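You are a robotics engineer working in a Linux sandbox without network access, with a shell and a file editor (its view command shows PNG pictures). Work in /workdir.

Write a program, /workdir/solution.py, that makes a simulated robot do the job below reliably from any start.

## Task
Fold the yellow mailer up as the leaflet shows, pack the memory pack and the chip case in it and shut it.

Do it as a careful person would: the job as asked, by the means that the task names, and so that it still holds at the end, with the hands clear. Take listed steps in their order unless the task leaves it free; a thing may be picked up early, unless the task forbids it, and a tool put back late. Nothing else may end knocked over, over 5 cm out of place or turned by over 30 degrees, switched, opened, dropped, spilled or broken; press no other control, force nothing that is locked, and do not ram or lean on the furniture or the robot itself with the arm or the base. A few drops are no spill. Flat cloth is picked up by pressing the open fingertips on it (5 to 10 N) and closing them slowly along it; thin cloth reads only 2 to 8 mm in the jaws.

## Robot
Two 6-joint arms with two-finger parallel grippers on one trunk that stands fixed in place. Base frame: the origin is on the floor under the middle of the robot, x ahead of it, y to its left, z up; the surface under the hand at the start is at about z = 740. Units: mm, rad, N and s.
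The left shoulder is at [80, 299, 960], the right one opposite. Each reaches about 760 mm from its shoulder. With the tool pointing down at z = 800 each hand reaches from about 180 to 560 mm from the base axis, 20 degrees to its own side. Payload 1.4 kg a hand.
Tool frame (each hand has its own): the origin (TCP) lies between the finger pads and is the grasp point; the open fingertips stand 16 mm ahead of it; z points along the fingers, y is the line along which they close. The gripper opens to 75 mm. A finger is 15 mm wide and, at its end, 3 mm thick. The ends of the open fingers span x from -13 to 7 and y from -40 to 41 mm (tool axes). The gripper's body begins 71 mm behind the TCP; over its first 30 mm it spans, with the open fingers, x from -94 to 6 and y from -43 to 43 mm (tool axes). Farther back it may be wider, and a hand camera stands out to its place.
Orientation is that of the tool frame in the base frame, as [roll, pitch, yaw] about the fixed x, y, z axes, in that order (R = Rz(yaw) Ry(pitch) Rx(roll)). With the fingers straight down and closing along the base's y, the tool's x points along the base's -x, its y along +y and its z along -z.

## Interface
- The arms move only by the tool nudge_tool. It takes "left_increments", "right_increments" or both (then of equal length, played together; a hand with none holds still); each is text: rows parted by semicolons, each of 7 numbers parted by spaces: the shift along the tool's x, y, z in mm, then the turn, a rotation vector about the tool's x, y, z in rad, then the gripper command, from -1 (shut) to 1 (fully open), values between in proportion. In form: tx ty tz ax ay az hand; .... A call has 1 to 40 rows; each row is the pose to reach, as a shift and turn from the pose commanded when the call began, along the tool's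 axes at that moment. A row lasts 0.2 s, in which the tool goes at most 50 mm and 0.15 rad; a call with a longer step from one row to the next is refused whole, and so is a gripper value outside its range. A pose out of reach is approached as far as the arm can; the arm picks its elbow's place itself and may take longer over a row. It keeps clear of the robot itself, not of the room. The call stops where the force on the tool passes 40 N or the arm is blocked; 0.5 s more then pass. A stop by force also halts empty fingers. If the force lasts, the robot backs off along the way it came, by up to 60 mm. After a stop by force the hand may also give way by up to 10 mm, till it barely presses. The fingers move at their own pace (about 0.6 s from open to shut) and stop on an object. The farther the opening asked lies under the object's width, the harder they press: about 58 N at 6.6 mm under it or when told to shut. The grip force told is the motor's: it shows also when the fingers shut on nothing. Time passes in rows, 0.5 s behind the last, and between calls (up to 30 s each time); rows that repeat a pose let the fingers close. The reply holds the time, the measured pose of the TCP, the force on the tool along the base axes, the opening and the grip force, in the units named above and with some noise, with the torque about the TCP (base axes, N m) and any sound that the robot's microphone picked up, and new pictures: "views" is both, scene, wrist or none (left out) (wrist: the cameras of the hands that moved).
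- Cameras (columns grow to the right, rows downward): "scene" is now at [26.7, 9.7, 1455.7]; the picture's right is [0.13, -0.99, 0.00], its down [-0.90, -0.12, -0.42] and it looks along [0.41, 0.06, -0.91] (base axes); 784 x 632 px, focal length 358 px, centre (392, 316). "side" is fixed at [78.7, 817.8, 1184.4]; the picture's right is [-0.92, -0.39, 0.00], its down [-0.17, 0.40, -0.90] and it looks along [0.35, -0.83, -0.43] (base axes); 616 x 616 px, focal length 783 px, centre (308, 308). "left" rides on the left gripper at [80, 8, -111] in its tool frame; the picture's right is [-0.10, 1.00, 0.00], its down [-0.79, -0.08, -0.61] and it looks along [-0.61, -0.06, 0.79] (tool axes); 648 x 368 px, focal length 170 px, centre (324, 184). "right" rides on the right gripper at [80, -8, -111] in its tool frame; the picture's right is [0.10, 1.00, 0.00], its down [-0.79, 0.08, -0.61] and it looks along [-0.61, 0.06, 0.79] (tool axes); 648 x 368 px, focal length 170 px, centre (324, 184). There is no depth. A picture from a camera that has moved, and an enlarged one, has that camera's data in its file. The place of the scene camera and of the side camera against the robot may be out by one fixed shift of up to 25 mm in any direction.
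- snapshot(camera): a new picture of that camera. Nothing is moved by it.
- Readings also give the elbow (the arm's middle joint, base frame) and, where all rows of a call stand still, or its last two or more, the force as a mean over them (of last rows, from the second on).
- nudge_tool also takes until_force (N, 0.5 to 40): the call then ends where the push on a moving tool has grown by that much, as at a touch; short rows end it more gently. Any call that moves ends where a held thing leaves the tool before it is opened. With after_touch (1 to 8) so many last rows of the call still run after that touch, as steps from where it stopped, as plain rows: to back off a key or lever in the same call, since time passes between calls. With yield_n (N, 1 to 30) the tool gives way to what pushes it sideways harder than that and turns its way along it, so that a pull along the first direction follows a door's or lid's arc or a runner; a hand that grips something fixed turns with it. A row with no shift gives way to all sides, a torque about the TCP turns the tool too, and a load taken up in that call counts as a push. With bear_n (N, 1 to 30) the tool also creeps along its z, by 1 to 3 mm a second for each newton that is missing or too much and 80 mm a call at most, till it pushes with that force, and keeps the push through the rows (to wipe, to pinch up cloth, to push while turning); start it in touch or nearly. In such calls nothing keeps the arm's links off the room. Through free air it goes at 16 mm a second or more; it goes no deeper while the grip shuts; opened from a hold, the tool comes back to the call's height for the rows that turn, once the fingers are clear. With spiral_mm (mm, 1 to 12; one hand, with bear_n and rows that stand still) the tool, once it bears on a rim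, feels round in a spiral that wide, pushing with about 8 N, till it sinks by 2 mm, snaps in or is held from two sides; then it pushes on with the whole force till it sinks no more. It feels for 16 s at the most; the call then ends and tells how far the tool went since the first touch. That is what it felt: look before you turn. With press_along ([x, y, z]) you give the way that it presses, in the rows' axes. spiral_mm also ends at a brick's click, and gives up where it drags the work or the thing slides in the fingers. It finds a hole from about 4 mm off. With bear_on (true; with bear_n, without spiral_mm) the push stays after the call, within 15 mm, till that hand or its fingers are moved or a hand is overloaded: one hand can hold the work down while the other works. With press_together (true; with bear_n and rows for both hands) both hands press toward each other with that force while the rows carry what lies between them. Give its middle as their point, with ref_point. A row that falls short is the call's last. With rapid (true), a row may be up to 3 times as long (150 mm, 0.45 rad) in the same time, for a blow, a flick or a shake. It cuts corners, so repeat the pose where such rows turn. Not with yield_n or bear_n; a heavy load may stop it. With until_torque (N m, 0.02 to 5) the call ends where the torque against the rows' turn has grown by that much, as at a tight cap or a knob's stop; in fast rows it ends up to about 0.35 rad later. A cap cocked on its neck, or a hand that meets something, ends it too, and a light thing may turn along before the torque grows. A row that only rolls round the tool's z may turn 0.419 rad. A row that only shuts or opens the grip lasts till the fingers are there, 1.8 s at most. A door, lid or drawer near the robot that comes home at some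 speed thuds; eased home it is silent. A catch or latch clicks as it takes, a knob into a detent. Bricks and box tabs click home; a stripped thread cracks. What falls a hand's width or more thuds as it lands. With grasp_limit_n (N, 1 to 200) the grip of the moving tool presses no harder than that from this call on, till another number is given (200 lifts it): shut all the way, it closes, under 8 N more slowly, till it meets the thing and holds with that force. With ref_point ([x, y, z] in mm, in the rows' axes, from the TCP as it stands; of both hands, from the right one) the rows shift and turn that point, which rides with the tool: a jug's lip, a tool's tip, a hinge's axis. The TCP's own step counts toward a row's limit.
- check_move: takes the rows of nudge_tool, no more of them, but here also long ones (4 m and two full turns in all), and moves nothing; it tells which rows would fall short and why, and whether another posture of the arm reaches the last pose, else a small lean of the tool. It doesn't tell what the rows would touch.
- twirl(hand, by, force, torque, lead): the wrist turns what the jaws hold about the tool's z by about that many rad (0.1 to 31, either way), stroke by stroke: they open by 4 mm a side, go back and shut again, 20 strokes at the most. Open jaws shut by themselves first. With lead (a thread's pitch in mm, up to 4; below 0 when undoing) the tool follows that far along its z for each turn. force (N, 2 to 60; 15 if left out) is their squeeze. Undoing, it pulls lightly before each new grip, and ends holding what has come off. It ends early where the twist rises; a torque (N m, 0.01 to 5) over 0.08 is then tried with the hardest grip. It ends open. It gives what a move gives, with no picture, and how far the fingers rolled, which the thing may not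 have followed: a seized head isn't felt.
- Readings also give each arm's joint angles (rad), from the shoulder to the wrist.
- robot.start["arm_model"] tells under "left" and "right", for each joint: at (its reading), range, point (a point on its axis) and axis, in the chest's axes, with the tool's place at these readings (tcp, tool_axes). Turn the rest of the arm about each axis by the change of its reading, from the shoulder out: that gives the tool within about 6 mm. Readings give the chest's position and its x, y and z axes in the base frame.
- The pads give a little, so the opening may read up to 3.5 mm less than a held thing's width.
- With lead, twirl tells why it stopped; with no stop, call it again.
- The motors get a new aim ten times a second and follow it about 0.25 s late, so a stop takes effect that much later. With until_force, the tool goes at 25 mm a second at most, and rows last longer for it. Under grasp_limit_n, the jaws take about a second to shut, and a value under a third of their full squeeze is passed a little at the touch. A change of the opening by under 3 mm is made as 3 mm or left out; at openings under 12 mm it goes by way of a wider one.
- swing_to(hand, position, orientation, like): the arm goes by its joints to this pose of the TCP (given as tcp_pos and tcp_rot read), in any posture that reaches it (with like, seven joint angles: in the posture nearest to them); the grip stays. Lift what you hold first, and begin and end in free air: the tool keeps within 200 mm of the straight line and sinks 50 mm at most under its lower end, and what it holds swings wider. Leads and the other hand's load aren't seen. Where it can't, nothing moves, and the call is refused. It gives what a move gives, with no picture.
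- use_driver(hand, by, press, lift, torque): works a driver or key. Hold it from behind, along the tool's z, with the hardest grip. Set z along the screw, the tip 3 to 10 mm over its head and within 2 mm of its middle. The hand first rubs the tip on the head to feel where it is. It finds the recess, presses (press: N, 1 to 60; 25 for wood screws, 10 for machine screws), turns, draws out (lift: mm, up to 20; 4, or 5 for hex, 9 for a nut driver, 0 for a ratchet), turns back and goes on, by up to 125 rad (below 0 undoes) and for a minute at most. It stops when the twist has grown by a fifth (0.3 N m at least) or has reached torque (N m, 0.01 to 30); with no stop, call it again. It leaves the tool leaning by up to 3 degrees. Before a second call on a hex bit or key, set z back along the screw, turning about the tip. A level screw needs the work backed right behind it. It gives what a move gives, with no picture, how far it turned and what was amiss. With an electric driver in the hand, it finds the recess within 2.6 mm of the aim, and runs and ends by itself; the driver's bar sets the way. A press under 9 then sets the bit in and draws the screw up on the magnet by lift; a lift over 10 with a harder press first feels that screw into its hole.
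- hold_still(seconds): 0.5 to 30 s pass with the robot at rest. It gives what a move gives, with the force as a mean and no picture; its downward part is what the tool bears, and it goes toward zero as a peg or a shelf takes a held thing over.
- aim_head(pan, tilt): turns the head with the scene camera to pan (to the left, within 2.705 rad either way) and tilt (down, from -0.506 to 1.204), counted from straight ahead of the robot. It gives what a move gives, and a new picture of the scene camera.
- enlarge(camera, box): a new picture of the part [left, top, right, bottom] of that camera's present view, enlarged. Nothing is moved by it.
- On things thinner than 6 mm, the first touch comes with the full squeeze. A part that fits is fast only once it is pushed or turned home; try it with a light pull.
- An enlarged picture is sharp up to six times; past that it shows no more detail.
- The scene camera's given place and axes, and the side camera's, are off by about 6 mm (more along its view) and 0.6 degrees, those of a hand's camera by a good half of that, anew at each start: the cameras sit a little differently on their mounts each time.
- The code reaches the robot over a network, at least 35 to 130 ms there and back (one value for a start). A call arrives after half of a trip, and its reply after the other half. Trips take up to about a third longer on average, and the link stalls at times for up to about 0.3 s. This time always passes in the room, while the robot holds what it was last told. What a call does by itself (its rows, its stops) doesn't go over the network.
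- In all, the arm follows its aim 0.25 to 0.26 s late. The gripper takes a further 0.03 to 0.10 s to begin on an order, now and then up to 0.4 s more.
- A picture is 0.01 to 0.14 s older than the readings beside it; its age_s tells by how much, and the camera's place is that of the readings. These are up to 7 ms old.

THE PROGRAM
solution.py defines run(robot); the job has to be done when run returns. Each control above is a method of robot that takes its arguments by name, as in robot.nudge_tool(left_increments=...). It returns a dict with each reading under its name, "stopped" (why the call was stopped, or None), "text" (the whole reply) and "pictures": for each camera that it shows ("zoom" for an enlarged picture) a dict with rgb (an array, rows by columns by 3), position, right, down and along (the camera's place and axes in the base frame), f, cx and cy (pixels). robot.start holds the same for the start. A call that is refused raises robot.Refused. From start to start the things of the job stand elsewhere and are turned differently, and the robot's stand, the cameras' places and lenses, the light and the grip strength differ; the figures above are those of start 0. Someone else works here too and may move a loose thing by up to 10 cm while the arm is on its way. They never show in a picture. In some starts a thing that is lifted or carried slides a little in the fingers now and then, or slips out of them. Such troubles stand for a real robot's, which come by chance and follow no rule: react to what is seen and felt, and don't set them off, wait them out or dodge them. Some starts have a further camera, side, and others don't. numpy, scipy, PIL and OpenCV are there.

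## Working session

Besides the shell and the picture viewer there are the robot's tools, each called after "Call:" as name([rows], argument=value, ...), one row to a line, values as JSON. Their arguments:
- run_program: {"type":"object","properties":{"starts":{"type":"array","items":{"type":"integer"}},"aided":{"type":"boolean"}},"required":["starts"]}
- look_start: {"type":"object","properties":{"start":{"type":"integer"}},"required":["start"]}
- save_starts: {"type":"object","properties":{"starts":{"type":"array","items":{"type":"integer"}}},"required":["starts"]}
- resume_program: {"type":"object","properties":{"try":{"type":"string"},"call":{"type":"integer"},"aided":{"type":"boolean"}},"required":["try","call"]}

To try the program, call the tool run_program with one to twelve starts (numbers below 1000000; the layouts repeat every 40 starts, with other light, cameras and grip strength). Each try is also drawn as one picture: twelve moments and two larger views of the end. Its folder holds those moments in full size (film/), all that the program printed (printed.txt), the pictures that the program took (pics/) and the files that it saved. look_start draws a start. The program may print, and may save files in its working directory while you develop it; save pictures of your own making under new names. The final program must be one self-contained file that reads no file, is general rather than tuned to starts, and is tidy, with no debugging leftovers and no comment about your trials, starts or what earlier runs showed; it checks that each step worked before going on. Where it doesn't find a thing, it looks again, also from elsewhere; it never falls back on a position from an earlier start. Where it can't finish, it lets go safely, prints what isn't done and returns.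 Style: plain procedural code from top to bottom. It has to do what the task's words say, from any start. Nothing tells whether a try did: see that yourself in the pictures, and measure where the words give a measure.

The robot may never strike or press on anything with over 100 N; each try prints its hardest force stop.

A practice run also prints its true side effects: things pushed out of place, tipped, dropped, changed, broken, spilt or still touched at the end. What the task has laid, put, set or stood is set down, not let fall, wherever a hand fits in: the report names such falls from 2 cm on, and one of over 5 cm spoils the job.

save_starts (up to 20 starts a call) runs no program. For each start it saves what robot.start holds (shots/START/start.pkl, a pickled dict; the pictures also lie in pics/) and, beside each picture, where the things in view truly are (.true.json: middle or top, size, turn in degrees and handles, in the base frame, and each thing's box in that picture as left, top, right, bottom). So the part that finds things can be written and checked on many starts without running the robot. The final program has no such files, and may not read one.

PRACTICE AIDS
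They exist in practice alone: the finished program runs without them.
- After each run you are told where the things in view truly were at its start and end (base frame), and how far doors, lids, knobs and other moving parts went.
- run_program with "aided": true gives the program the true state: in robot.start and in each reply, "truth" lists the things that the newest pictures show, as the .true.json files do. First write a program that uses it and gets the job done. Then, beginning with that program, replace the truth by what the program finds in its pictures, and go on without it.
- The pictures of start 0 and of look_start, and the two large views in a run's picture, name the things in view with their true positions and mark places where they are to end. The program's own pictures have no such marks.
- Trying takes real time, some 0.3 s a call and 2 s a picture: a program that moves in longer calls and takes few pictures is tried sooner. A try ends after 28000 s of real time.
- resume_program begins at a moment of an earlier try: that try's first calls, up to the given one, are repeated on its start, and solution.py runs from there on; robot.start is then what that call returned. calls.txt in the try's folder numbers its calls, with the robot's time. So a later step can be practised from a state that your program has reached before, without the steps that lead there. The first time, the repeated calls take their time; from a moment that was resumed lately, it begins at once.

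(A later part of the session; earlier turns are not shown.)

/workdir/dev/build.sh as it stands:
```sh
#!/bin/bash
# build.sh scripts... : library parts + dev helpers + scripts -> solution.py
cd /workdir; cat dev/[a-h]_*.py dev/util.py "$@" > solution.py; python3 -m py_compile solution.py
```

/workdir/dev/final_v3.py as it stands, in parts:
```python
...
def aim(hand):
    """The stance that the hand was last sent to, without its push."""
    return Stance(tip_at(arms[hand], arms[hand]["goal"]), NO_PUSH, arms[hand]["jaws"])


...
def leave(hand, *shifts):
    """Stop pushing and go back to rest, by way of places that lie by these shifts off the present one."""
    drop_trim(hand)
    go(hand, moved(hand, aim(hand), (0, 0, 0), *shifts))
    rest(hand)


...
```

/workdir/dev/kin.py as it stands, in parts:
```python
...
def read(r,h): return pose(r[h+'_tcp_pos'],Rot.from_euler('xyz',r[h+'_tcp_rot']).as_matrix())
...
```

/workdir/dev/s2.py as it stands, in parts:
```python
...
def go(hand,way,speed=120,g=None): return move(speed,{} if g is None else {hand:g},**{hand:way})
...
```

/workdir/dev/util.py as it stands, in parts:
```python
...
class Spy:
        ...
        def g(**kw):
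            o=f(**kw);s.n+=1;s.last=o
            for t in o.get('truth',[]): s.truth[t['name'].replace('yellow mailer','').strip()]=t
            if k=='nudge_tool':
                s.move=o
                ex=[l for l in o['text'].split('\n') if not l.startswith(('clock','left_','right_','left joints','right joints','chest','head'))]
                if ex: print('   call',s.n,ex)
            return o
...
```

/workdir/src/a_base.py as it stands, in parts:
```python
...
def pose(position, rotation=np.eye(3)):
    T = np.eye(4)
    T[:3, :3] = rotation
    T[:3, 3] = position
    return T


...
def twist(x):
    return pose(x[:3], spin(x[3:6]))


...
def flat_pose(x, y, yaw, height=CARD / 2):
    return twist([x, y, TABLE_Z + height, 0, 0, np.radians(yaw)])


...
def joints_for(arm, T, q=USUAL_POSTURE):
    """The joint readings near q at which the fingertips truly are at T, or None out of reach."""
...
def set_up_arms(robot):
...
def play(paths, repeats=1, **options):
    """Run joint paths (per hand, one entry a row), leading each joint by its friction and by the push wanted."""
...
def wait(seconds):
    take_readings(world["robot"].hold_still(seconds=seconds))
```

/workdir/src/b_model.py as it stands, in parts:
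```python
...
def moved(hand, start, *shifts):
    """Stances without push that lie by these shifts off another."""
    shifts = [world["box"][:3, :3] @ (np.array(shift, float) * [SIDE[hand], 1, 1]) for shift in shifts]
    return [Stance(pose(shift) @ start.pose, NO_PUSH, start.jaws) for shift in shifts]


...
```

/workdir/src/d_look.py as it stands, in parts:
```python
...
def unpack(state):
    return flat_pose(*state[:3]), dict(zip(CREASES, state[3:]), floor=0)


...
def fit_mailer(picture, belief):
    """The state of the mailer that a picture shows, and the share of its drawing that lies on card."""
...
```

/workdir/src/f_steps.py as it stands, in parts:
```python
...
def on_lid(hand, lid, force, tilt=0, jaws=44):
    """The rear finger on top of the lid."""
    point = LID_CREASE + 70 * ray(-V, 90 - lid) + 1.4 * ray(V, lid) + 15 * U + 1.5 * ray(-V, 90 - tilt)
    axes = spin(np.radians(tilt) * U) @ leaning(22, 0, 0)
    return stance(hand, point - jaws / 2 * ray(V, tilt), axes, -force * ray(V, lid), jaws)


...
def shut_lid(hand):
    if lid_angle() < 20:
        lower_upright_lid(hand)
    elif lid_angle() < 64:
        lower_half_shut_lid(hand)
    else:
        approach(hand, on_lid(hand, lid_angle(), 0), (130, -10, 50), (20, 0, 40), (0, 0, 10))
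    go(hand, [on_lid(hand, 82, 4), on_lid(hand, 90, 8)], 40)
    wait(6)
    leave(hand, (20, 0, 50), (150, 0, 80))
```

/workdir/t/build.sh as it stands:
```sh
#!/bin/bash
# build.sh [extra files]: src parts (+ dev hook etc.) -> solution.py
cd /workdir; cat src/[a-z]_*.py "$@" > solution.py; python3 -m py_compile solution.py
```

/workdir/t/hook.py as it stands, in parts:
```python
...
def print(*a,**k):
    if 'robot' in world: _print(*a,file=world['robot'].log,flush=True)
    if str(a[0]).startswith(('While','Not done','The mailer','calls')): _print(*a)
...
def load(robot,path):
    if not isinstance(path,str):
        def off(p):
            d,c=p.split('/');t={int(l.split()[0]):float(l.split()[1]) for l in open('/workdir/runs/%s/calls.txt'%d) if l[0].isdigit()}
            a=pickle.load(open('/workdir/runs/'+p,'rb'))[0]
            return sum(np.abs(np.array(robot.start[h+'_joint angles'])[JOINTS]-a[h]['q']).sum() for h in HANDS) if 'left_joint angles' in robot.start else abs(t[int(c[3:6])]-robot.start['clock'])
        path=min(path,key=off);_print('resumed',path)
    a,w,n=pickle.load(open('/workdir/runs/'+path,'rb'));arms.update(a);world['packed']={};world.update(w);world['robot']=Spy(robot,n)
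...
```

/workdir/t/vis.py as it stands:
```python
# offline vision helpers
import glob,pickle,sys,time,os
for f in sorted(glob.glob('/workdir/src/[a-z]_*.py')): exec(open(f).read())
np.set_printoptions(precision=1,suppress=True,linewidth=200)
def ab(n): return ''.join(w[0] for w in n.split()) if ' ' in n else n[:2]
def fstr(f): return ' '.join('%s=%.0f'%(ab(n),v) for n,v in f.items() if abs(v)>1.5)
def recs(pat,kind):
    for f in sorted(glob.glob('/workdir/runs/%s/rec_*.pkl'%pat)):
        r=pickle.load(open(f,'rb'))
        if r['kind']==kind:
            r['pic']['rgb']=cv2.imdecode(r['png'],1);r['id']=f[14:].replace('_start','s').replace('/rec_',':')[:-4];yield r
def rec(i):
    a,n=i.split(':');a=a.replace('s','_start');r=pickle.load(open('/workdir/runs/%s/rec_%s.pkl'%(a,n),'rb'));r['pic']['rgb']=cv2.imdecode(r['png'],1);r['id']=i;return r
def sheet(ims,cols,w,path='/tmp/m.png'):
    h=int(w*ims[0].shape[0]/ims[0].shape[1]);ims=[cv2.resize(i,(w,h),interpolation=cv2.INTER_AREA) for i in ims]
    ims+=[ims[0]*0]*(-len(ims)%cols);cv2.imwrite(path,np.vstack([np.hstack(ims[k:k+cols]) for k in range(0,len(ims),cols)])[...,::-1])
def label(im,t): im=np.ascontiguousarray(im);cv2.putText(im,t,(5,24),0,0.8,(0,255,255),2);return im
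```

Call:
resume_program(try="130_start226", call=503, aided=true)

```text
start 226: the program ran to its end; ended at 1131 s after 18 calls; force stops 0; side effects: none; picture: runs/131_start226/film.png
truly, at the start (base frame, mm): yellow mailer middle [327.0, 150.0, 741.0], turned -109.0 degrees; memory pack middle [334.0, 447.0, 748.0], turned 77.0 degrees; yellow mailer inside top [331.0, 149.0, 743.0], turned -109.0 degrees; chip case middle [373.0, -185.0, 748.0], turned -8.0 degrees; yellow mailer right inner wall middle [266.0, -25.0, 741.0], turned to -0.0 degrees (shut 90.0, open 0.0); yellow mailer right wall top middle [277.0, 5.0, 741.0], turned to -0.0 degrees (shut 90.0, open 0.0); yellow mailer right outer wall middle [288.0, 36.0, 741.0], turned to -0.0 degrees (shut 90.0, open 0.0); yellow mailer right back ear middle [366.0, 20.0, 741.0], turned to 0.0 degrees (shut 90.0, open 0.0); yellow mailer right front ear middle [216.0, 73.0, 741.0], turned to -0.0 degrees (shut 90.0, open 0.0); yellow mailer left front ear middle [289.0, 280.0, 741.0], turned to -0.0 degrees (shut 90.0, open 0.0); yellow mailer right lid wing middle [446.0, 2.0, 741.0], turned to 0.0 degrees (shut 90.0, open 0.0); yellow mailer left outer wall middle [367.0, 264.0, 741.0], turned to -0.0 degrees (shut 90.0, open 0.0); yellow mailer back wall middle [404.0, 123.0, 741.0], turned to -0.0 degrees (shut 90.0, open 0.0); yellow mailer left wall top middle [378.0, 295.0, 741.0], turned to -0.0 degrees (shut 90.0, open 0.0); yellow mailer front wall middle [251.0, 177.0, 741.0], turned to 0.0 degrees (shut 90.0, open 0.0); yellow mailer left inner wall middle [389.0, 325.0, 741.0], turned to -0.0 degrees (shut 90.0, open 0.0)
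truly, at the end (base frame, mm): yellow mailer middle [373.0, -8.0, 741.0], turned -92.0 degrees; memory pack middle [382.0, -5.0, 751.0], turned -90.0 degrees; yellow mailer inside top [377.0, -9.0, 743.0], turned -92.0 degrees; chip case middle [385.0, -8.0, 767.0], turned -1.0 degrees; yellow mailer lid middle [374.0, -8.0, 798.0], turned to 91.4 degrees (shut 90.0, open 0.0); yellow mailer front wall middle [321.0, -7.0, 771.0], turned to 89.2 degrees (shut 90.0, open 0.0); yellow mailer tuck flap middle [324.0, -7.0, 770.0], turned to 88.1 degrees (shut 90.0, open 0.0); yellow mailer right wall top middle [371.0, -96.0, 800.0], turned to 92.3 degrees (shut 90.0, open 0.0); yellow mailer right front ear middle [341.0, -95.0, 770.0], turned to 89.4 degrees (shut 90.0, open 0.0); yellow mailer right lid wing middle [372.0, -88.0, 777.0], turned to 89.0 degrees (shut 90.0, open 0.0); yellow mailer right inner wall middle [371.0, -92.0, 772.0], turned to 87.0 degrees (shut 90.0, open 0.0); yellow mailer right outer wall middle [370.0, -99.0, 771.0], turned to 89.5 degrees (shut 90.0, open 0.0); yellow mailer right back ear middle [399.0, -97.0, 769.0], turned to 89.5 degrees (shut 90.0, open 0.0); yellow mailer back wall middle [424.0, -10.0, 771.0], turned to 91.2 degrees (shut 90.0, open 0.0); yellow mailer left lid wing middle [377.0, 71.0, 777.0], turned to 89.0 degrees (shut 90.0, open 0.0); yellow mailer left wall top middle [376.0, 79.0, 800.0], turned to 93.5 degrees (shut 90.0, open 0.0)
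truly, parts that move: yellow mailer right inner wall turns from 90 (shut) to 0 (open) degrees: -0 at the start, -0.1 to 110.6 on the way, 87 at the end; yellow mailer right wall top turns from 90 (shut) to 0 (open) degrees: -0 at the start, -0.4 to 93.3 on the way, 92.3 at the end; yellow mailer right outer wall turns from 90 (shut) to 0 (open) degrees: -0 at the start, -0.1 to 90.4 on the way, 89.5 at the end; yellow mailer right back ear turns from 90 (shut) to 0 (open) degrees: 0 at the start, -36.3 to 159 on the way, 89.5 at the end; yellow mailer right front ear turns from 90 (shut) to 0 (open) degrees: -0 at the start, -24.3 to 155.5 on the way, 89.4 at the end; yellow mailer left front ear turns from 90 (shut) to 0 (open) degrees: -0 at the start, -24.3 to 160.6 on the way, 89.4 at the end; yellow mailer right lid wing turns from 90 (shut) to 0 (open) degrees: 0 at the start, 0 to 153.6 on the way, 89 at the end; yellow mailer left outer wall turns from 90 (shut) to 0 (open) degrees: -0 at the start, -0.2 to 90.5 on the way, 89.5 at the end
   [340.0, -21.2, 815.3] [-0.7, 0.9, 10.3] 42.2 None
pressing {'lid': (91.4, [381.0, -2.0, 798.0]), 'front wall': (89.1, [329.0, 0.0, 771.0]), 'tuck flap': (88.2, [332.0, 0.0, 770.0]), 'right lid wing': (89.0, [379.0, -81.0, 777.0]), 'back wall': (91.3, [431.0, -3.0, 771.0]), 'left lid wing': (89.0, [384.0, 78.0, 777.0])}
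   [317.8, -40.4, 824.4] [-1.3, -0.3, -4.0] 42.2 None
lifted {'front wall': (89.1, [321.0, -7.0, 771.0]), 'tuck flap': (88.2, [324.0, -7.0, 770.0]), 'lid': (91.4, [373.0, -9.0, 798.0]), 'right lid wing': (89.0, [372.0, -88.0, 777.0]), 'back wall': (91.3, [424.0, -10.0, 771.0]), 'left lid wing': (89.0, [376.0, 71.0, 777.0])}
5 s {'front wall': (89.1, [321.0, -7.0, 771.0]), 'tuck flap': (88.2, [324.0, -7.0, 770.0]), 'lid': (91.4, [373.0, -9.0, 798.0]), 'right lid wing': (89.0, [372.0, -88.0, 777.0]), 'back wall': (91.3, [424.0, -10.0, 771.0]), 'left lid wing': (89.0, [376.0, 71.0, 777.0])}
25 s {'front wall': (89.1, [321.0, -7.0, 771.0]), 'tuck flap': (88.2, [324.0, -7.0, 770.0]), 'lid': (91.4, [373.0, -9.0, 798.0]), 'right lid wing': (89.0, [372.0, -88.0, 777.0]), 'back wall': (91.3, [424.0, -10.0, 771.0]), 'left lid wing': (89.0, [376.0, 71.0, 777.0])}
   [331.3, -37.6, 836.6] [-6.1, -3.2, -0.7] 0.0 None
   [331.7, -37.2, 813.8] [1.9, 0.6, 15.8] 0.0 None
pressed with shut jaws {'lid': (91.5, [373.0, -9.0, 798.0]), 'front wall': (89.2, [321.0, -7.0, 771.0]), 'tuck flap': (88.1, [324.0, -7.0, 770.0]), 'right lid wing': (89.0, [372.0, -88.0, 777.0]), 'back wall': (91.2, [424.0, -10.0, 771.0]), 'left lid wing': (89.0, [377.0, 71.0, 777.0])}
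   [327.3, -41.8, 822.7] [-1.5, -0.4, -3.9] 0.0 None
lifted {'lid': (91.4, [374.0, -8.0, 798.0]), 'front wall': (89.2, [321.0, -7.0, 771.0]), 'tuck flap': (88.1, [324.0, -7.0, 770.0]), 'right lid wing': (89.0, [372.0, -88.0, 777.0]), 'back wall': (91.2, [424.0, -10.0, 771.0]), 'left lid wing': (89.0, [377.0, 71.0, 777.0])}
10 s {'lid': (91.4, [374.0, -8.0, 798.0]), 'front wall': (89.2, [321.0, -7.0, 771.0]), 'tuck flap': (88.1, [324.0, -7.0, 770.0]), 'right lid wing': (89.0, [372.0, -88.0, 777.0]), 'back wall': (91.2, [424.0, -10.0, 771.0]), 'left lid wing': (89.0, [377.0, 71.0, 777.0])}
```

```bash
cd /workdir; cat > /tmp/s.py <<'E'

def run(robot):
    global send
    def show(tag,box=(380,270,520,390)):
        o=robot.enlarge(camera='scene',box=list(box));g=lambda k:[(t.get('now'),t['centre']) for t in o['truth'] if t['name'].endswith(k)]
        print(tag,g('mailer lid'),g('right lid wing'),np.round(tip('right')[:3,3],1))
    S=pickle.load(open(sorted(glob.glob('/workdir/shots/*/start.pkl'))[0],'rb'))
    if 'arm_model' not in robot.start: robot.start['arm_model']=S['arm_model']
    set_up_arms(robot);world['box']=flat_pose(381,-2,-92);h='right';a=arms[h]
    q0=joints_for(a,on_lid(h,82,4).pose,a['q']);q1=joints_for(a,on_lid(h,90,8).pose,a['q'])
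    a['slack']=np.clip((q1-q0)/0.002,-1,1)
    real=send
    def fake(rows,o): a['command']=rows[-1][h]
    send=fake;play({h:[(a['q'],on_lid(h,90,8).push,44)]});send=real
    show('pressing');print(np.round(tip(h),2))
    base=aim(h)
    go(h,moved(h,base,(0,0,0),(20,0,50)));show('left')
    for k in range(4):
        go(h,moved(h,base,(20,0,40),(0,0,10)));go(h,[moved(h,base,(0,0,9))[0]._replace(push=on_lid(h,82,4).push),moved(h,base,(0,0,-k))[0]._replace(push=on_lid(h,90,8+k).push)],40);wait(6);show('press')
        go(h,moved(h,aim(h),(0,0,0),(20,0,50)));show('left')
import pickle,glob
E
t/build.sh /tmp/s.py; ls shots | head -3
```

```text
0
1
10
```

Call:
resume_program(try="130_start226", call=503, aided=true)

```text
start 226: the program ran to its end; ended at 1127 s after 27 calls; force stops 0; side effects: none; picture: runs/132_start226/film.png
truly, at the start (base frame, mm): yellow mailer middle [327.0, 150.0, 741.0], turned -109.0 degrees; memory pack middle [334.0, 447.0, 748.0], turned 77.0 degrees; yellow mailer inside top [331.0, 149.0, 743.0], turned -109.0 degrees; chip case middle [373.0, -185.0, 748.0], turned -8.0 degrees; yellow mailer right inner wall middle [266.0, -25.0, 741.0], turned to -0.0 degrees (shut 90.0, open 0.0); yellow mailer right wall top middle [277.0, 5.0, 741.0], turned to -0.0 degrees (shut 90.0, open 0.0); yellow mailer right outer wall middle [288.0, 36.0, 741.0], turned to -0.0 degrees (shut 90.0, open 0.0); yellow mailer right back ear middle [366.0, 20.0, 741.0], turned to 0.0 degrees (shut 90.0, open 0.0); yellow mailer right front ear middle [216.0, 73.0, 741.0], turned to -0.0 degrees (shut 90.0, open 0.0); yellow mailer left front ear middle [289.0, 280.0, 741.0], turned to -0.0 degrees (shut 90.0, open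 0.0); yellow mailer right lid wing middle [446.0, 2.0, 741.0], turned to 0.0 degrees (shut 90.0, open 0.0); yellow mailer left outer wall middle [367.0, 264.0, 741.0], turned to -0.0 degrees (shut 90.0, open 0.0); yellow mailer back wall middle [404.0, 123.0, 741.0], turned to -0.0 degrees (shut 90.0, open 0.0); yellow mailer left wall top middle [378.0, 295.0, 741.0], turned to -0.0 degrees (shut 90.0, open 0.0); yellow mailer front wall middle [251.0, 177.0, 741.0], turned to 0.0 degrees (shut 90.0, open 0.0); yellow mailer left inner wall middle [389.0, 325.0, 741.0], turned to -0.0 degrees (shut 90.0, open 0.0)
truly, at the end (base frame, mm): yellow mailer middle [380.0, -2.0, 741.0], turned -91.0 degrees; yellow mailer lid middle [381.0, -2.0, 798.0], turned to 91.5 degrees (shut 90.0, open 0.0); yellow mailer right wall top middle [378.0, -90.0, 800.0], turned to 91.9 degrees (shut 90.0, open 0.0); yellow mailer front wall middle [328.0, -1.0, 771.0], turned to 89.3 degrees (shut 90.0, open 0.0); yellow mailer tuck flap middle [331.0, -1.0, 770.0], turned to 88.1 degrees (shut 90.0, open 0.0); yellow mailer right lid wing middle [380.0, -82.0, 777.0], turned to 89.0 degrees (shut 90.0, open 0.0); yellow mailer right front ear middle [349.0, -89.0, 770.0], turned to 89.4 degrees (shut 90.0, open 0.0); yellow mailer right inner wall middle [378.0, -86.0, 772.0], turned to 87.4 degrees (shut 90.0, open 0.0); yellow mailer right outer wall middle [378.0, -93.0, 771.0], turned to 89.5 degrees (shut 90.0, open 0.0); yellow mailer back wall middle [431.0, -3.0, 771.0], turned to 91.2 degrees (shut 90.0, open 0.0); yellow mailer left wall top middle [382.0, 86.0, 800.0], turned to 93.1 degrees (shut 90.0, open 0.0); yellow mailer left inner wall middle [382.0, 82.0, 771.0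], turned to 86.2 degrees (shut 90.0, open 0.0); yellow mailer left outer wall middle [383.0, 89.0, 771.0], turned to 89.5 degrees (shut 90.0, open 0.0)
truly, parts that move: yellow mailer right inner wall turns from 90 (shut) to 0 (open) degrees: -0 at the start, -0 to 87.4 on the way, 87.4 at the end; yellow mailer right wall top turns from 90 (shut) to 0 (open) degrees: -0 at the start, -0 to 92.3 on the way, 91.9 at the end; yellow mailer right outer wall turns from 90 (shut) to 0 (open) degrees: -0 at the start, -0 to 89.5 on the way, 89.5 at the end; yellow mailer right back ear turns from 90 (shut) to 0 (open) degrees: 0 at the start, 0 to 0 on the way, 0 at the end; yellow mailer right front ear turns from 90 (shut) to 0 (open) degrees: -0 at the start, -0 to 89.4 on the way, 89.4 at the end; yellow mailer left front ear turns from 90 (shut) to 0 (open) degrees: -0 at the start, -0 to -0 on the way, -0 at the end; yellow mailer right lid wing turns from 90 (shut) to 0 (open) degrees: 0 at the start, 0 to 89 on the way, 89 at the end; yellow mailer left outer wall turns from 90 (shut) to 0 (open) degrees: -0 at the start, -0 to 89.5 on the way, 89.5 at the end
pressing [(91.4, [381.0, -2.0, 798.0])] [(89.0, [379.0, -81.0, 777.0])] [340.  -15.2 800.5]
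[[ 3.0000e-02 -1.0000e+00 -0.0000e+00  3.4000e+02]
 [-9.2000e-01 -3.0000e-02  4.0000e-01 -1.5220e+01]
 [-4.0000e-01 -1.0000e-02 -9.2000e-01  8.0045e+02]
 [ 0.0000e+00  0.0000e+00  0.0000e+00  1.0000e+00]]
left [(91.4, [381.0, -2.0, 798.0])] [(89.0, [379.0, -81.0, 777.0])] [340.6 -31.6 855.4]
press [(91.5, [381.0, -2.0, 798.0])] [(89.0, [380.0, -81.0, 777.0])] [333.2 -18.6 800.8]
left [(91.2, [381.0, -2.0, 798.0])] [(89.0, [379.0, -81.0, 777.0])] [340.4 -34.8 854.7]
press [(91.5, [381.0, -2.0, 798.0])] [(89.0, [380.0, -82.0, 777.0])] [333.  -19.  800.6]
left [(91.5, [381.0, -2.0, 798.0])] [(89.0, [380.0, -82.0, 777.0])] [341.6 -33.9 854.7]
press [(91.5, [381.0, -2.0, 798.0])] [(89.0, [380.0, -82.0, 777.0])] [333.1 -20.8 800. ]
left [(91.2, [381.0, -2.0, 798.0])] [(89.0, [380.0, -82.0, 777.0])] [340.2 -33.3 854.4]
press [(91.5, [381.0, -2.0, 798.0])] [(89.0, [379.0, -82.0, 777.0])] [331.1 -19.9 800. ]
left [(91.5, [381.0, -2.0, 798.0])] [(89.0, [380.0, -82.0, 777.0])] [343.6 -31.  853.7]
```

```bash
cd /workdir; t/build.sh; sed -n '/^def zoom_on/,/^def /p;/^def snapshot/,/^def /p;/^def camera_of/,/^def /p' src/c_vision.py; cat runs/130_start226/pics/563_zoom.json; cat t/lk.py | head -30; grep -n "camera\"\] *=" src/*.py; grep -n "camera=" src/*.py | head
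```

```text
def snapshot(camera_name):
    return world["robot"].snapshot(camera=camera_name)["pictures"][camera_name]


def zoom_on(to_camera, points, margin):
def zoom_on(to_camera, points, margin):
    """An enlarged picture of these points from the scene camera."""
    pixels = project(world["scene"], to_camera, points)
    size = np.array(world["scene"]["rgb"].shape[1::-1])
    low, high = pixels.min(0) - margin, pixels.max(0) + margin
    half = size / 2 * np.clip(np.max((high - low) / size), 1 / 6, 1)
    middle = np.clip((low + high) / 2, half, size - half)
    box = [int(x) for x in np.r_[middle - half, middle + half]]
    return world["robot"].enlarge(camera="scene", box=box)["pictures"]["zoom"]


def yellowness(rgb):
{"position": [31.3, 0.0, 1458.8], "right": [-0.0004, -1.0, 0.0], "down": [-0.8904, 0.0004, -0.4553], "along": [0.4553, -0.0002, -0.8904], "f": 1248.5, "cx": 350.0, "cy": 352.0, "age_s": 0.031}# lk.py PATTERN [stride] : look() offline against truth
exec(open('/workdir/t/vis.py').read())
from multiprocessing import Pool
cv2.setNumThreads(1)
def pack_(b,f): return np.r_[b[:2,3],yaw_of(b),[f[n] for n in CREASES]]
def setup(r):
    world['camera']=r['camera'];world['packed']={};d=r['doing']
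    if 'chip case' in d and 'pack the' in d or 'wing' in d or 'tuck' in d or 'shut' in d: world['packed']['memory pack']=twist([0,9,1.4,0,0,0])
    if 'wing' in d or 'tuck' in d or 'shut' in d: world['packed']['chip case']=twist([0,6,17.4,0,0,1.57])
def one(i):
    r=rec(i);setup(r);t=time.time()
    f=dict(r['folds'])
    for h in HANDS:
        if f[h+' top']>70 and f[h+' outer']<30: f[h+' outer']=90
    pf=dict(r['prev'][1])
    for h in HANDS:
        if pf[h+' top']>70 and pf[h+' outer']<30: pf[h+' outer']=90
    T=pack_(r['box'],f);b=pack_(r['prev'][0],pf)+SH
    d=r['doing'];side=[h for h in HANDS if h in d]
    K=dict(raise_=['ear'],ears=['ear'],flaps=['outer','top','inner'],roll=['outer','top','inner'],wing=['wing'],tuck=['tuck'],shut=['tuck','lid'])
    t_=[n for n in CREASES if n in('front','back') and any(w in d for w in('wall','ears')) or n=='lid' and any(w in d for w in('wing','tuck')) or any(k.strip('_') in d and n.split()[-1] in v and(not side or side[0] in n) for k,v in K.items())]
    b=(b,np.r_[0,0,0,[P['lo'] if n in t_ else P['hi'] for n in CREASES]])
    s,q=fit_mailer(r['pic'],b);fine=card_and_edges(r['pic'],2)
    return i,s,T,q,time.time()-t,likeness(fine,s,b)-likeness(fine,T,b)
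def overlay(i,s):
    r=rec(i);setup(r);p=card_and_edges(r['pic'],1);n=draw_mailer(p,s);im=r['pic']['rgb'].copy()
    e=np.zeros(n.shape,bool);e[1:]|=n[1:]!=n[:-1];e[:,1:]|=n[:,1:]!=n[:,:-1];im[e]=(0,80,255);return label(im,i)
SH=np.r_[eval(os.environ.get('SH','[0,0,0]')),np.zeros(16)]
P.update(eval(os.environ.get('P','{}')))
if __name__=='__main__':
src/c_vision.py:20:    return world["robot"].snapshot(camera=camera_name)["pictures"][camera_name]
src/c_vision.py:31:    return world["robot"].enlarge(camera="scene", box=box)["pictures"]["zoom"]
src/c_vision.py:101:            world.update(box=box, camera=box @ inverse(to_camera), folds=dict.fromkeys(PANELS, 0))
src/e_cal.py:70:    world.update(box=shift @ world["box"], camera=shift @ world["camera"])
```

```bash
cd /workdir; cat > t/endlid.py <<'E'
import sys,glob,json,pickle
sys.path.insert(0,'/workdir')
exec(open('/workdir/solution.py').read())
from PIL import Image
from multiprocessing import Pool
cv2.setNumThreads(1)
def one(d):
    f=sorted(glob.glob(d+'/pics/*zoom.png'))[-1];j=json.load(open(f[:-3]+'json'))
    pic=dict(rgb=np.array(Image.open(f).convert('RGB')),**{k:j[k] for k in('f','cx','cy')})
    world['camera']=pose(j['position'],Rotation.from_matrix(np.c_[j['right'],j['down'],j['along']]).as_matrix())
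    world['packed']={'memory pack':twist([0,9,1.4,0,0,0]),'chip case':twist([0,6,17.4,0,0,1.57])}
    folds={n:dict(front=89,back=90,lid=0,tuck=30,ear=89,wing=89,outer=89,top=92,inner=87)[n.split()[-1]] for n in CREASES}
    out=[]
    for x,y in((382,0),(386,3),(378,-3)):
        st=np.r_[x,y,-90,[folds[n] for n in CREASES]]
        s,q=fit_mailer(pic,(st,np.array([0,0,0]+[20 if n in('lid','tuck') else 200 for n in CREASES])))
        fo=unpack(s)[1];out.append('%.1f+%.1f=%.1f fr %.1f'%(fo['lid'],fo['back'],fo['lid']+fo['back']-90,fo['front']))
    return d,out
for r in Pool(4).map(one,sorted(glob.glob(sys.argv[1]))): print(*r)
E
python3 t/endlid.py 'runs/130_*'
```

```text
multiprocessing.pool.RemoteTraceback: 
"""
Traceback (most recent call last):
  File "/workdir/t/endlid.py", line 16, in one
    s,q=fit_mailer(pic,(st,np.array([0,0,0]+[20 if n in('lid','tuck') else 200 for n in CREASES])))
        ~~~~~~~~~~^^^^^^^^^^^^^^^^^^^^^^^^^^^^^^^^^^^^^^^^^^^^^^^^^^^^^^^^^^^^^^^^^^^^^^^^^^^^^^^^^
  File "<string>", line 726, in fit_mailer
  File "<string>", line 715, in scan_places
numpy._core._exceptions._UFuncOutputCastingError: Cannot cast ufunc 'add' output from dtype('float64') to dtype('int64') with casting rule 'same_kind'
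"""

The above exception was the direct cause of the following exception:

Traceback (most recent call last):
  File "/workdir/t/endlid.py", line 19, in <module>
    for r in Pool(4).map(one,sorted(glob.glob(sys.argv[1]))): print(*r)
             ~~~~~~~~~~~^^^^^^^^^^^^^^^^^^^^^^^^^^^^^^^^^^^^
numpy._core._exceptions._UFuncOutputCastingError: Cannot cast ufunc 'add' output from dtype('float64') to dtype('int64') with casting rule 'same_kind'
```

```bash
cd /workdir; sed -i 's/st=np.r_\[x,y,-90,/st=np.r_[x,y,-90.,/' t/endlid.py; python3 t/endlid.py 'runs/130_*'
```

```text
runs/130_start220 ['88.8+91.7=90.5 fr 87.7', '89.4+92.0=91.4 fr 86.4', '88.0+92.2=90.2 fr 87.1']
runs/130_start221 ['89.4+92.9=92.3 fr 84.5', '88.8+93.0=91.8 fr 84.7', '89.4+92.9=92.3 fr 84.6']
runs/130_start222 ['88.2+92.6=90.8 fr 86.2', '88.8+92.6=91.4 fr 85.6', '88.2+92.6=90.8 fr 86.2']
runs/130_start223 ['87.6+93.0=90.6 fr 85.9', '87.6+93.0=90.6 fr 85.7', '87.6+93.0=90.6 fr 85.7']
runs/130_start224 ['92.6+91.6=94.2 fr 84.6', '89.2+92.9=92.1 fr 84.8', '89.2+92.5=91.7 fr 87.2']
runs/130_start225 ['89.8+91.6=91.4 fr 86.8', '91.2+91.3=92.5 fr 86.1', '90.6+91.7=92.3 fr 85.9']
runs/130_start226 ['87.0+92.0=89.0 fr 88.0', '87.6+92.0=89.6 fr 87.7', '89.8+90.8=90.6 fr 88.0']
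runs/130_start227 ['88.2+92.1=90.3 fr 87.2', '87.0+92.4=89.4 fr 87.6', '88.6+92.2=90.8 fr 86.6']
runs/130_start228 ['89.4+93.0=92.4 fr 84.6', '89.4+93.0=92.4 fr 84.5', '88.8+93.0=91.8 fr 85.0']
runs/130_start229 ['85.2+92.9=88.1 fr 87.4', '90.4+92.2=92.6 fr 85.4', '87.4+92.7=90.1 fr 86.6']
runs/130_start230 ['83.4+91.8=85.2 fr 88.2', '88.2+91.1=89.3 fr 88.7', '91.2+90.8=92.0 fr 87.6']
runs/130_start231 ['87.0+92.9=89.9 fr 86.4', '90.0+91.6=91.6 fr 87.7', '88.0+91.9=89.9 fr 87.6']
```

```bash
cd /workdir; python3 - <<'E'
s=open('/tmp/s.py').read()
i=s.index("    for k in range(4):")
s=s[:i]+'''    def cyc(F,slow,dv):
        b=moved(h,base,(0,dv,0))[0]
        go(h,moved(h,b,(20,0,40),(0,0,10)));go(h,[moved(h,b,(0,0,9))[0]._replace(push=on_lid(h,82,4).push),moved(h,b,(0,0,0))[0]._replace(push=on_lid(h,90,F).push)],40);wait(2)
        if slow: go(h,moved(h,aim(h),(0,0,0),(0,0,10)),20);go(h,moved(h,aim(h),(20,0,40)))
        else: go(h,moved(h,aim(h),(0,0,0),(20,0,50)))
        show('F %d slow %d dv %d'%(F,slow,dv))
    for dv in (4,8,12):
        for F in (8,8,12,16):
            for slow in (0,1): cyc(F,slow,dv)
import pickle,glob
'''
open('/tmp/s2.py','w').write(s)
E
t/build.sh /tmp/s2.py
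```

```text
(no output)
```

Call:
resume_program(try="130_start226", call=503, aided=true)

```text
start 226: the program ran to its end; ended at 1286 s after 135 calls; force stops 0; side effects: none; picture: runs/133_start226/film.png
truly, at the start (base frame, mm): yellow mailer middle [327.0, 150.0, 741.0], turned -109.0 degrees; memory pack middle [334.0, 447.0, 748.0], turned 77.0 degrees; yellow mailer inside top [331.0, 149.0, 743.0], turned -109.0 degrees; chip case middle [373.0, -185.0, 748.0], turned -8.0 degrees; yellow mailer right inner wall middle [266.0, -25.0, 741.0], turned to -0.0 degrees (shut 90.0, open 0.0); yellow mailer right wall top middle [277.0, 5.0, 741.0], turned to -0.0 degrees (shut 90.0, open 0.0); yellow mailer right outer wall middle [288.0, 36.0, 741.0], turned to -0.0 degrees (shut 90.0, open 0.0); yellow mailer right back ear middle [366.0, 20.0, 741.0], turned to 0.0 degrees (shut 90.0, open 0.0); yellow mailer right front ear middle [216.0, 73.0, 741.0], turned to -0.0 degrees (shut 90.0, open 0.0); yellow mailer left front ear middle [289.0, 280.0, 741.0], turned to -0.0 degrees (shut 90.0, open 0.0); yellow mailer right lid wing middle [446.0, 2.0, 741.0], turned to 0.0 degrees (shut 90.0, open 0.0); yellow mailer left outer wall middle [367.0, 264.0, 741.0], turned to -0.0 degrees (shut 90.0, open 0.0); yellow mailer back wall middle [404.0, 123.0, 741.0], turned to -0.0 degrees (shut 90.0, open 0.0); yellow mailer left wall top middle [378.0, 295.0, 741.0], turned to -0.0 degrees (shut 90.0, open 0.0); yellow mailer front wall middle [251.0, 177.0, 741.0], turned to 0.0 degrees (shut 90.0, open 0.0); yellow mailer left inner wall middle [389.0, 325.0, 741.0], turned to -0.0 degrees (shut 90.0, open 0.0)
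truly, at the end (base frame, mm): yellow mailer middle [381.0, -4.0, 741.0], turned -91.0 degrees; yellow mailer lid middle [381.0, -4.0, 798.0], turned to 91.3 degrees (shut 90.0, open 0.0); yellow mailer right wall top middle [379.0, -91.0, 800.0], turned to 90.7 degrees (shut 90.0, open 0.0); yellow mailer right lid wing middle [380.0, -84.0, 777.0], turned to 89.0 degrees (shut 90.0, open 0.0); yellow mailer tuck flap middle [332.0, -3.0, 770.0], turned to 88.3 degrees (shut 90.0, open 0.0); yellow mailer front wall middle [329.0, -2.0, 771.0], turned to 89.3 degrees (shut 90.0, open 0.0); yellow mailer right front ear middle [349.0, -91.0, 770.0], turned to 89.4 degrees (shut 90.0, open 0.0); yellow mailer right inner wall middle [379.0, -88.0, 772.0], turned to 88.6 degrees (shut 90.0, open 0.0); yellow mailer right outer wall middle [379.0, -95.0, 771.0], turned to 89.5 degrees (shut 90.0, open 0.0); yellow mailer back wall middle [432.0, -5.0, 771.0], turned to 91.2 degrees (shut 90.0, open 0.0); yellow mailer left wall top middle [383.0, 84.0, 800.0], turned to 91.8 degrees (shut 90.0, open 0.0); yellow mailer left inner wall middle [383.0, 80.0, 772.0], turned to 87.5 degrees (shut 90.0, open 0.0); yellow mailer left outer wall middle [383.0, 87.0, 771.0], turned to 89.5 degrees (shut 90.0, open 0.0)
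truly, parts that move: yellow mailer right inner wall turns from 90 (shut) to 0 (open) degrees: -0 at the start, -0 to 88.6 on the way, 88.6 at the end; yellow mailer right wall top turns from 90 (shut) to 0 (open) degrees: -0 at the start, -0 to 92.3 on the way, 90.7 at the end; yellow mailer right outer wall turns from 90 (shut) to 0 (open) degrees: -0 at the start, -0 to 89.5 on the way, 89.5 at the end; yellow mailer right back ear turns from 90 (shut) to 0 (open) degrees: 0 at the start, 0 to 0 on the way, 0 at the end; yellow mailer right front ear turns from 90 (shut) to 0 (open) degrees: -0 at the start, -0 to 89.4 on the way, 89.4 at the end; yellow mailer left front ear turns from 90 (shut) to 0 (open) degrees: -0 at the start, -0 to -0 on the way, -0 at the end; yellow mailer right lid wing turns from 90 (shut) to 0 (open) degrees: 0 at the start, 0 to 89 on the way, 89 at the end; yellow mailer left outer wall turns from 90 (shut) to 0 (open) degrees: -0 at the start, -0 to 89.5 on the way, 89.5 at the end
0  1.0000e+00]]
left [(87.8, [381.0, -2.0, 801.0])] [(88.9, [378.0, -81.0, 780.0])] [340.8 -32.1 855.6]
F 8 slow 0 dv 4 [(91.4, [381.0, -2.0, 798.0])] [(89.0, [380.0, -82.0, 777.0])] [345.1 -34.6 854.6]
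F 8 slow 1 dv 4 [(91.5, [381.0, -2.0, 798.0])] [(89.0, [380.0, -82.0, 777.0])] [346.  -34.1 856.1]
F 8 slow 0 dv 4 [(91.5, [381.0, -2.0, 798.0])] [(89.0, [380.0, -82.0, 777.0])] [346.8 -33.6 854.2]
F 8 slow 1 dv 4 [(91.3, [381.0, -2.0, 798.0])] [(89.0, [380.0, -82.0, 777.0])] [344.5 -34.  857.4]
F 12 slow 0 dv 4 [(91.5, [381.0, -2.0, 798.0])] [(89.0, [380.0, -82.0, 777.0])] [342.5 -34.  854.6]
F 12 slow 1 dv 4 [(91.5, [381.0, -2.0, 798.0])] [(89.0, [380.0, -82.0, 777.0])] [348.5 -33.8 858.7]
F 16 slow 0 dv 4 [(91.4, [381.0, -2.0, 798.0])] [(89.0, [380.0, -82.0, 777.0])] [345.1 -32.1 856.2]
F 16 slow 1 dv 4 [(91.4, [381.0, -2.0, 798.0])] [(89.0, [380.0, -82.0, 777.0])] [343.7 -33.7 855.2]
F 8 slow 0 dv 8 [(91.5, [381.0, -3.0, 798.0])] [(89.0, [380.0, -82.0, 777.0])] [348.6 -35.6 855.7]
F 8 slow 1 dv 8 [(91.3, [381.0, -3.0, 798.0])] [(89.0, [380.0, -82.0, 777.0])] [350.7 -32.  857.9]
F 8 slow 0 dv 8 [(91.5, [381.0, -3.0, 798.0])] [(89.0, [380.0, -83.0, 777.0])] [349.  -35.8 855.3]
F 8 slow 1 dv 8 [(91.5, [381.0, -3.0, 798.0])] [(89.0, [380.0, -83.0, 777.0])] [349.1 -33.9 857.5]
F 12 slow 0 dv 8 [(91.5, [381.0, -3.0, 798.0])] [(89.0, [380.0, -83.0, 777.0])] [348.5 -33.7 856.2]
F 12 slow 1 dv 8 [(91.3, [381.0, -3.0, 798.0])] [(89.0, [380.0, -83.0, 777.0])] [349.  -33.8 856.3]
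F 16 slow 0 dv 8 [(91.5, [381.0, -3.0, 798.0])] [(89.0, [380.0, -83.0, 777.0])] [350.5 -35.6 855.2]
F 16 slow 1 dv 8 [(91.3, [381.0, -3.0, 798.0])] [(89.0, [380.0, -83.0, 777.0])] [349.5 -32.9 857. ]
F 8 slow 0 dv 12 [(91.4, [381.0, -3.0, 798.0])] [(89.0, [380.0, -83.0, 777.0])] [352.5 -33.6 853.6]
F 8 slow 1 dv 12 [(91.2, [381.0, -3.0, 798.0])] [(89.0, [380.0, -83.0, 777.0])] [354.3 -33.9 857.9]
F 8 slow 0 dv 12 [(91.4, [381.0, -3.0, 798.0])] [(89.0, [380.0, -83.0, 777.0])] [352.  -35.7 855.3]
F 8 slow 1 dv 12 [(91.2, [381.0, -3.0, 798.0])] [(89.0, [380.0, -83.0, 777.0])] [355.3 -35.9 857.2]
F 12 slow 0 dv 12 [(91.5, [381.0, -3.0, 798.0])] [(89.0, [380.0, -83.0, 777.0])] [350.3 -33.8 854.7]
F 12 slow 1 dv 12 [(91.2, [381.0, -4.0, 798.0])] [(89.0, [380.0, -83.0, 777.0])] [353.3 -35.1 857.1]
F 16 slow 0 dv 12 [(91.5, [381.0, -4.0, 798.0])] [(89.0, [380.0, -84.0, 777.0])] [350.8 -34.  855.3]
F 16 slow 1 dv 12 [(91.3, [381.0, -4.0, 798.0])] [(89.0, [380.0, -84.0, 777.0])] [352.5 -33.1 857. ]
```

```bash
cd /workdir; python3 - <<'E'
s=open('src/f_steps.py').read()
old='''    go(hand, [on_lid(hand, 82, 4), on_lid(hand, 90, 8)], 40)
    wait(6)
    leave(hand, (20, 0, 50), (150, 0, 80))
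'''
new='''    # Pressed twice, as the lid may spring up a little when it is first let go.
    for seconds in (6, 4):
        go(hand, [on_lid(hand, 82, 4), on_lid(hand, 90, 8)], 40)
        wait(seconds)
        go(hand, moved(hand, aim(hand), (0, 0, 0), (0, 0, 18)), 40)
    leave(hand, (20, 0, 32), (150, 0, 62))
'''
assert s.count(old)==1
open('src/f_steps.py','w').write(s.replace(old,new))
E
t/build.sh; head -20 t/dry.py; timeout 500 python3 t/dry.py 2>&1 | tail -8; t/build.sh; diff solution.py dev/final_v3.py
```

```text
# dry run of the whole job on the true layouts: reach, arm-arm, base and box clearances
import glob,inspect,json,pickle,sys
for f in sorted(glob.glob('/workdir/src/[a-z]_*.py')): exec(compile(open(f).read(),f.split('/')[-1],'exec'))
np.set_printoptions(precision=1,suppress=True,linewidth=200)
def hand_pts(hand,gapmm):
    s=1 if hand=='left' else -1;S=[]
    for sg in(1,-1):
        for z,x0,th in[(-1.5,-4,3),(-8,-10,3.5),(-16,-19,4.5),(-26,-28,5.5),(-36,-37,8),(-46,-47,12),(-56,-58,15),(-66,-88,18),(-75,-88,19)]:
            for x in np.linspace(x0,5.5-th/2,max(2,int((5-x0)/8)+1)): S.append((x,sg*(gapmm/2+th/2),z,th/2))
    for x in np.linspace(-78,-4,5):
        for y in(-33,-11,11,33): S.append((x,y,-97,12))
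    S+=[(-44,0,-125,30),(-44,0,-150,30),(-85,0,-125,14),(88,8*s,-137,18)]+[(x,5*s,-145,7) for x in(0,20,40,60)]
    return np.array(S,float)
def spheres(hand,q,g):
    a=arms[hand];T=np.eye(4);P=[];A=[]
    for ax,pt,an in zip(a['axes'],a['points'],q-a['at']):
        P.append(carry(T,pt));A.append(T[:3,:3]@ax);T=T@about(pt,ax,an)
    T=T@a['tcp']@TIP
    h=hand_pts(hand,g);S=[(*p,r) for p,r in zip(carry(T,h[:,:3]),h[:,3])]
    W=P[4]-A[4]*((P[4]-P[3])@A[4]);o=unit(P[4]-W)
Traceback (most recent call last):
  File "/workdir/t/dry.py", line 107, in <module>
    if __name__=='__main__': exec(sys.argv[1])
                                  ~~~~~~~~^^^
IndexError: list index out of range
1542,1547c1542,1544
<     # Pressed twice, as the lid may spring up a little when it is first let go.
<     for seconds in (6, 4):
<         go(hand, [on_lid(hand, 82, 4), on_lid(hand, 90, 8)], 40)
<         wait(seconds)
<         go(hand, moved(hand, aim(hand), (0, 0, 0), (0, 0, 18)), 40)
<     leave(hand, (20, 0, 32), (150, 0, 62))
---
>     go(hand, [on_lid(hand, 82, 4), on_lid(hand, 90, 8)], 40)
>     wait(6)
>     leave(hand, (20, 0, 50), (150, 0, 80))
```

```bash
cd /workdir; sed -n '45,107p' t/dry.py | cut -c1-260
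```

```text
            if OPT['box'] and free and('swing' in st or OPT['all'] or('leave' in st and i>=count/2)or('approach' in st and i<count/2)):
                for k,d in box_clear(a['S'],world['folds']).items():
                    if d<(12 if 'swing' in st else 4): near[k]=int(min(near.get(k,99),d))
        if all('S' in a for a in arms.values()): worst[0]=min(worst[0],clr(arms['left']['Sc'],arms['right']['Sc']),clr(arms['left']['S'],arms['right']['S'])+8)
    tag='%s:%d %s %s'%(f.function,f.lineno,'/'.join(x for x in st if x in('swing','leave','approach','rest')),'+'.join(h[0] for h in paths))
    if worst[0]<42 or worst[1]<22 or worst[2]<OPT.get('j3',.5) or worst[3]<OPT.get('lim',.06): print('  !',tag,'clr %d base %d j3 %.2f lim %.2f'%tuple(worst),'j%d'%(JW[0]+1))
    if near: print('  near',tag,near)
    if ymin<OPT['wall']: print('  wall',tag,int(ymin))
    TIME[0]+=(count+repeats)*.2+.7
GAP=[2.5];JW=[0]
def _no(*a,**k): pass
look=renew_commands=settle=centre_world=fit_arm=_no
def sight_blank(h): arms[h]['sightings'].append(0)
def wait(s): TIME[0]+=s
def check_hold(n): pass
class Fake: Refused=Trouble
def after(fn,**k):
    "set folds once fn's work is over (when it starts to leave)"
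    f=globals()[fn]
    def w(*a):
        global leave
        _l=leave
        def l(*b):
            for n,v in k.items():
                n=n.replace('_',' ')
                for m in([n] if n in PANELS else [h+' '+n for h in(a[:1] or HANDS)]): world['folds'][m]=v
            _l(*b)
        leave=l
        try: f(*a)
        finally: leave=_l
    globals()[fn]=w
after('start_walls',front=49,back=40);after('overfold_back',back=84);after('overfold_front',front=82);after('fold_front_ear',front_ear=89);after('fold_back_ear',back_ear=89)
after('square_walls',front=87,back=87);after('roll_wall',outer=90,top=90,inner=90,front=89,back=89);after('fold_wing',wing=90);after('fold_tuck',tuck=40,lid=3);after('shut_lid',lid=90,tuck=90)
_pw=press_wall
def press_wall(h): _pw(h);world['clicks']+=1
_lf=lift_flaps
def lift_flaps():
    _lf()
    for h in HANDS: world['folds'].update({h+' outer':6,h+' top':9})
_drag=drag
def drag(target):
    g,c=plan_drag(target);_drag(target)
    print('  drag ->',world['box'][:2,3],'%.0f'%yaw_of(world['box']),{h:s[:2] for h,s in c.items()},'xmax %d'%carry(world['box'],BLANK_POINTS)[:,0].max())
WHERE={};PACKED=set()
def find_item(n,h=None): return WHERE[n]
def see_item_from(h,n,r): return WHERE[n]
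_sd=set_down
def set_down(n,T):
    _sd(n,T)
    if abs(T[1,3])<100: PACKED.add(n)
    else: WHERE[n]=flat_pose(410,round(T[1,3]/10)*10,180,0);print('  parked',n,T[:2,3])
def is_packed(n): return n in PACKED
def layout(s):
    sys.path.insert(0,'/workdir/dev');import vis0
    T={}
    for f in glob.glob(f'/workdir/shots/{s}/pics/*.true.json'):
        for t in json.load(open(f))['things']: T[t['name']]=t
    r=Fake();r.start=pickle.load(open(f'/workdir/shots/{s}/start.pkl','rb'));set_up_arms(r);PACKED.clear();TIME[0]=0
    world.update(box=vis0.truepose(list(T.values())),camera=np.eye(4),folds=dict.fromkeys(PANELS,0))
    for n in ITEMS: WHERE[n]=flat_pose(*T[n]['centre'][:2],T[n]['yaw'],0)
find_blank=_no
def withdraw(): raise SystemExit('withdraw')
if __name__=='__main__': exec(sys.argv[1])
```

```bash
cd /workdir; timeout 500 python3 t/dry.py "layout(4);get_ready();fold_tray();fill_and_shut();print('ok',TIME)" 2>&1 | tail -8; t/build.sh; cp solution.py dev/final_v4.py; tail -3 solution.py
```

```text
  parked memory pack [405. 370.]
  drag -> [346.9 -38.7] -110 {'left': (-150, 0), 'right': (50, 185)} xmax 612
  drag -> [344.6 -19.3] -77 {'left': (-185, 0), 'right': (150, 0)} xmax 612
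  drag -> [380.   0.] -43 {'left': (-50, 185), 'right': (185, 0)} xmax 603
  ! roll_wall:372  l clr 41 base 35 j3 2.24 lim 0.82 j3
  ! roll_wall:372  r clr 41 base 35 j3 2.24 lim 0.82 j3
ok [1049.399999999999]
            print("The hands are not back at rest: %s." % trouble)
        return
    print("The mailer is folded, packed and shut.")
```

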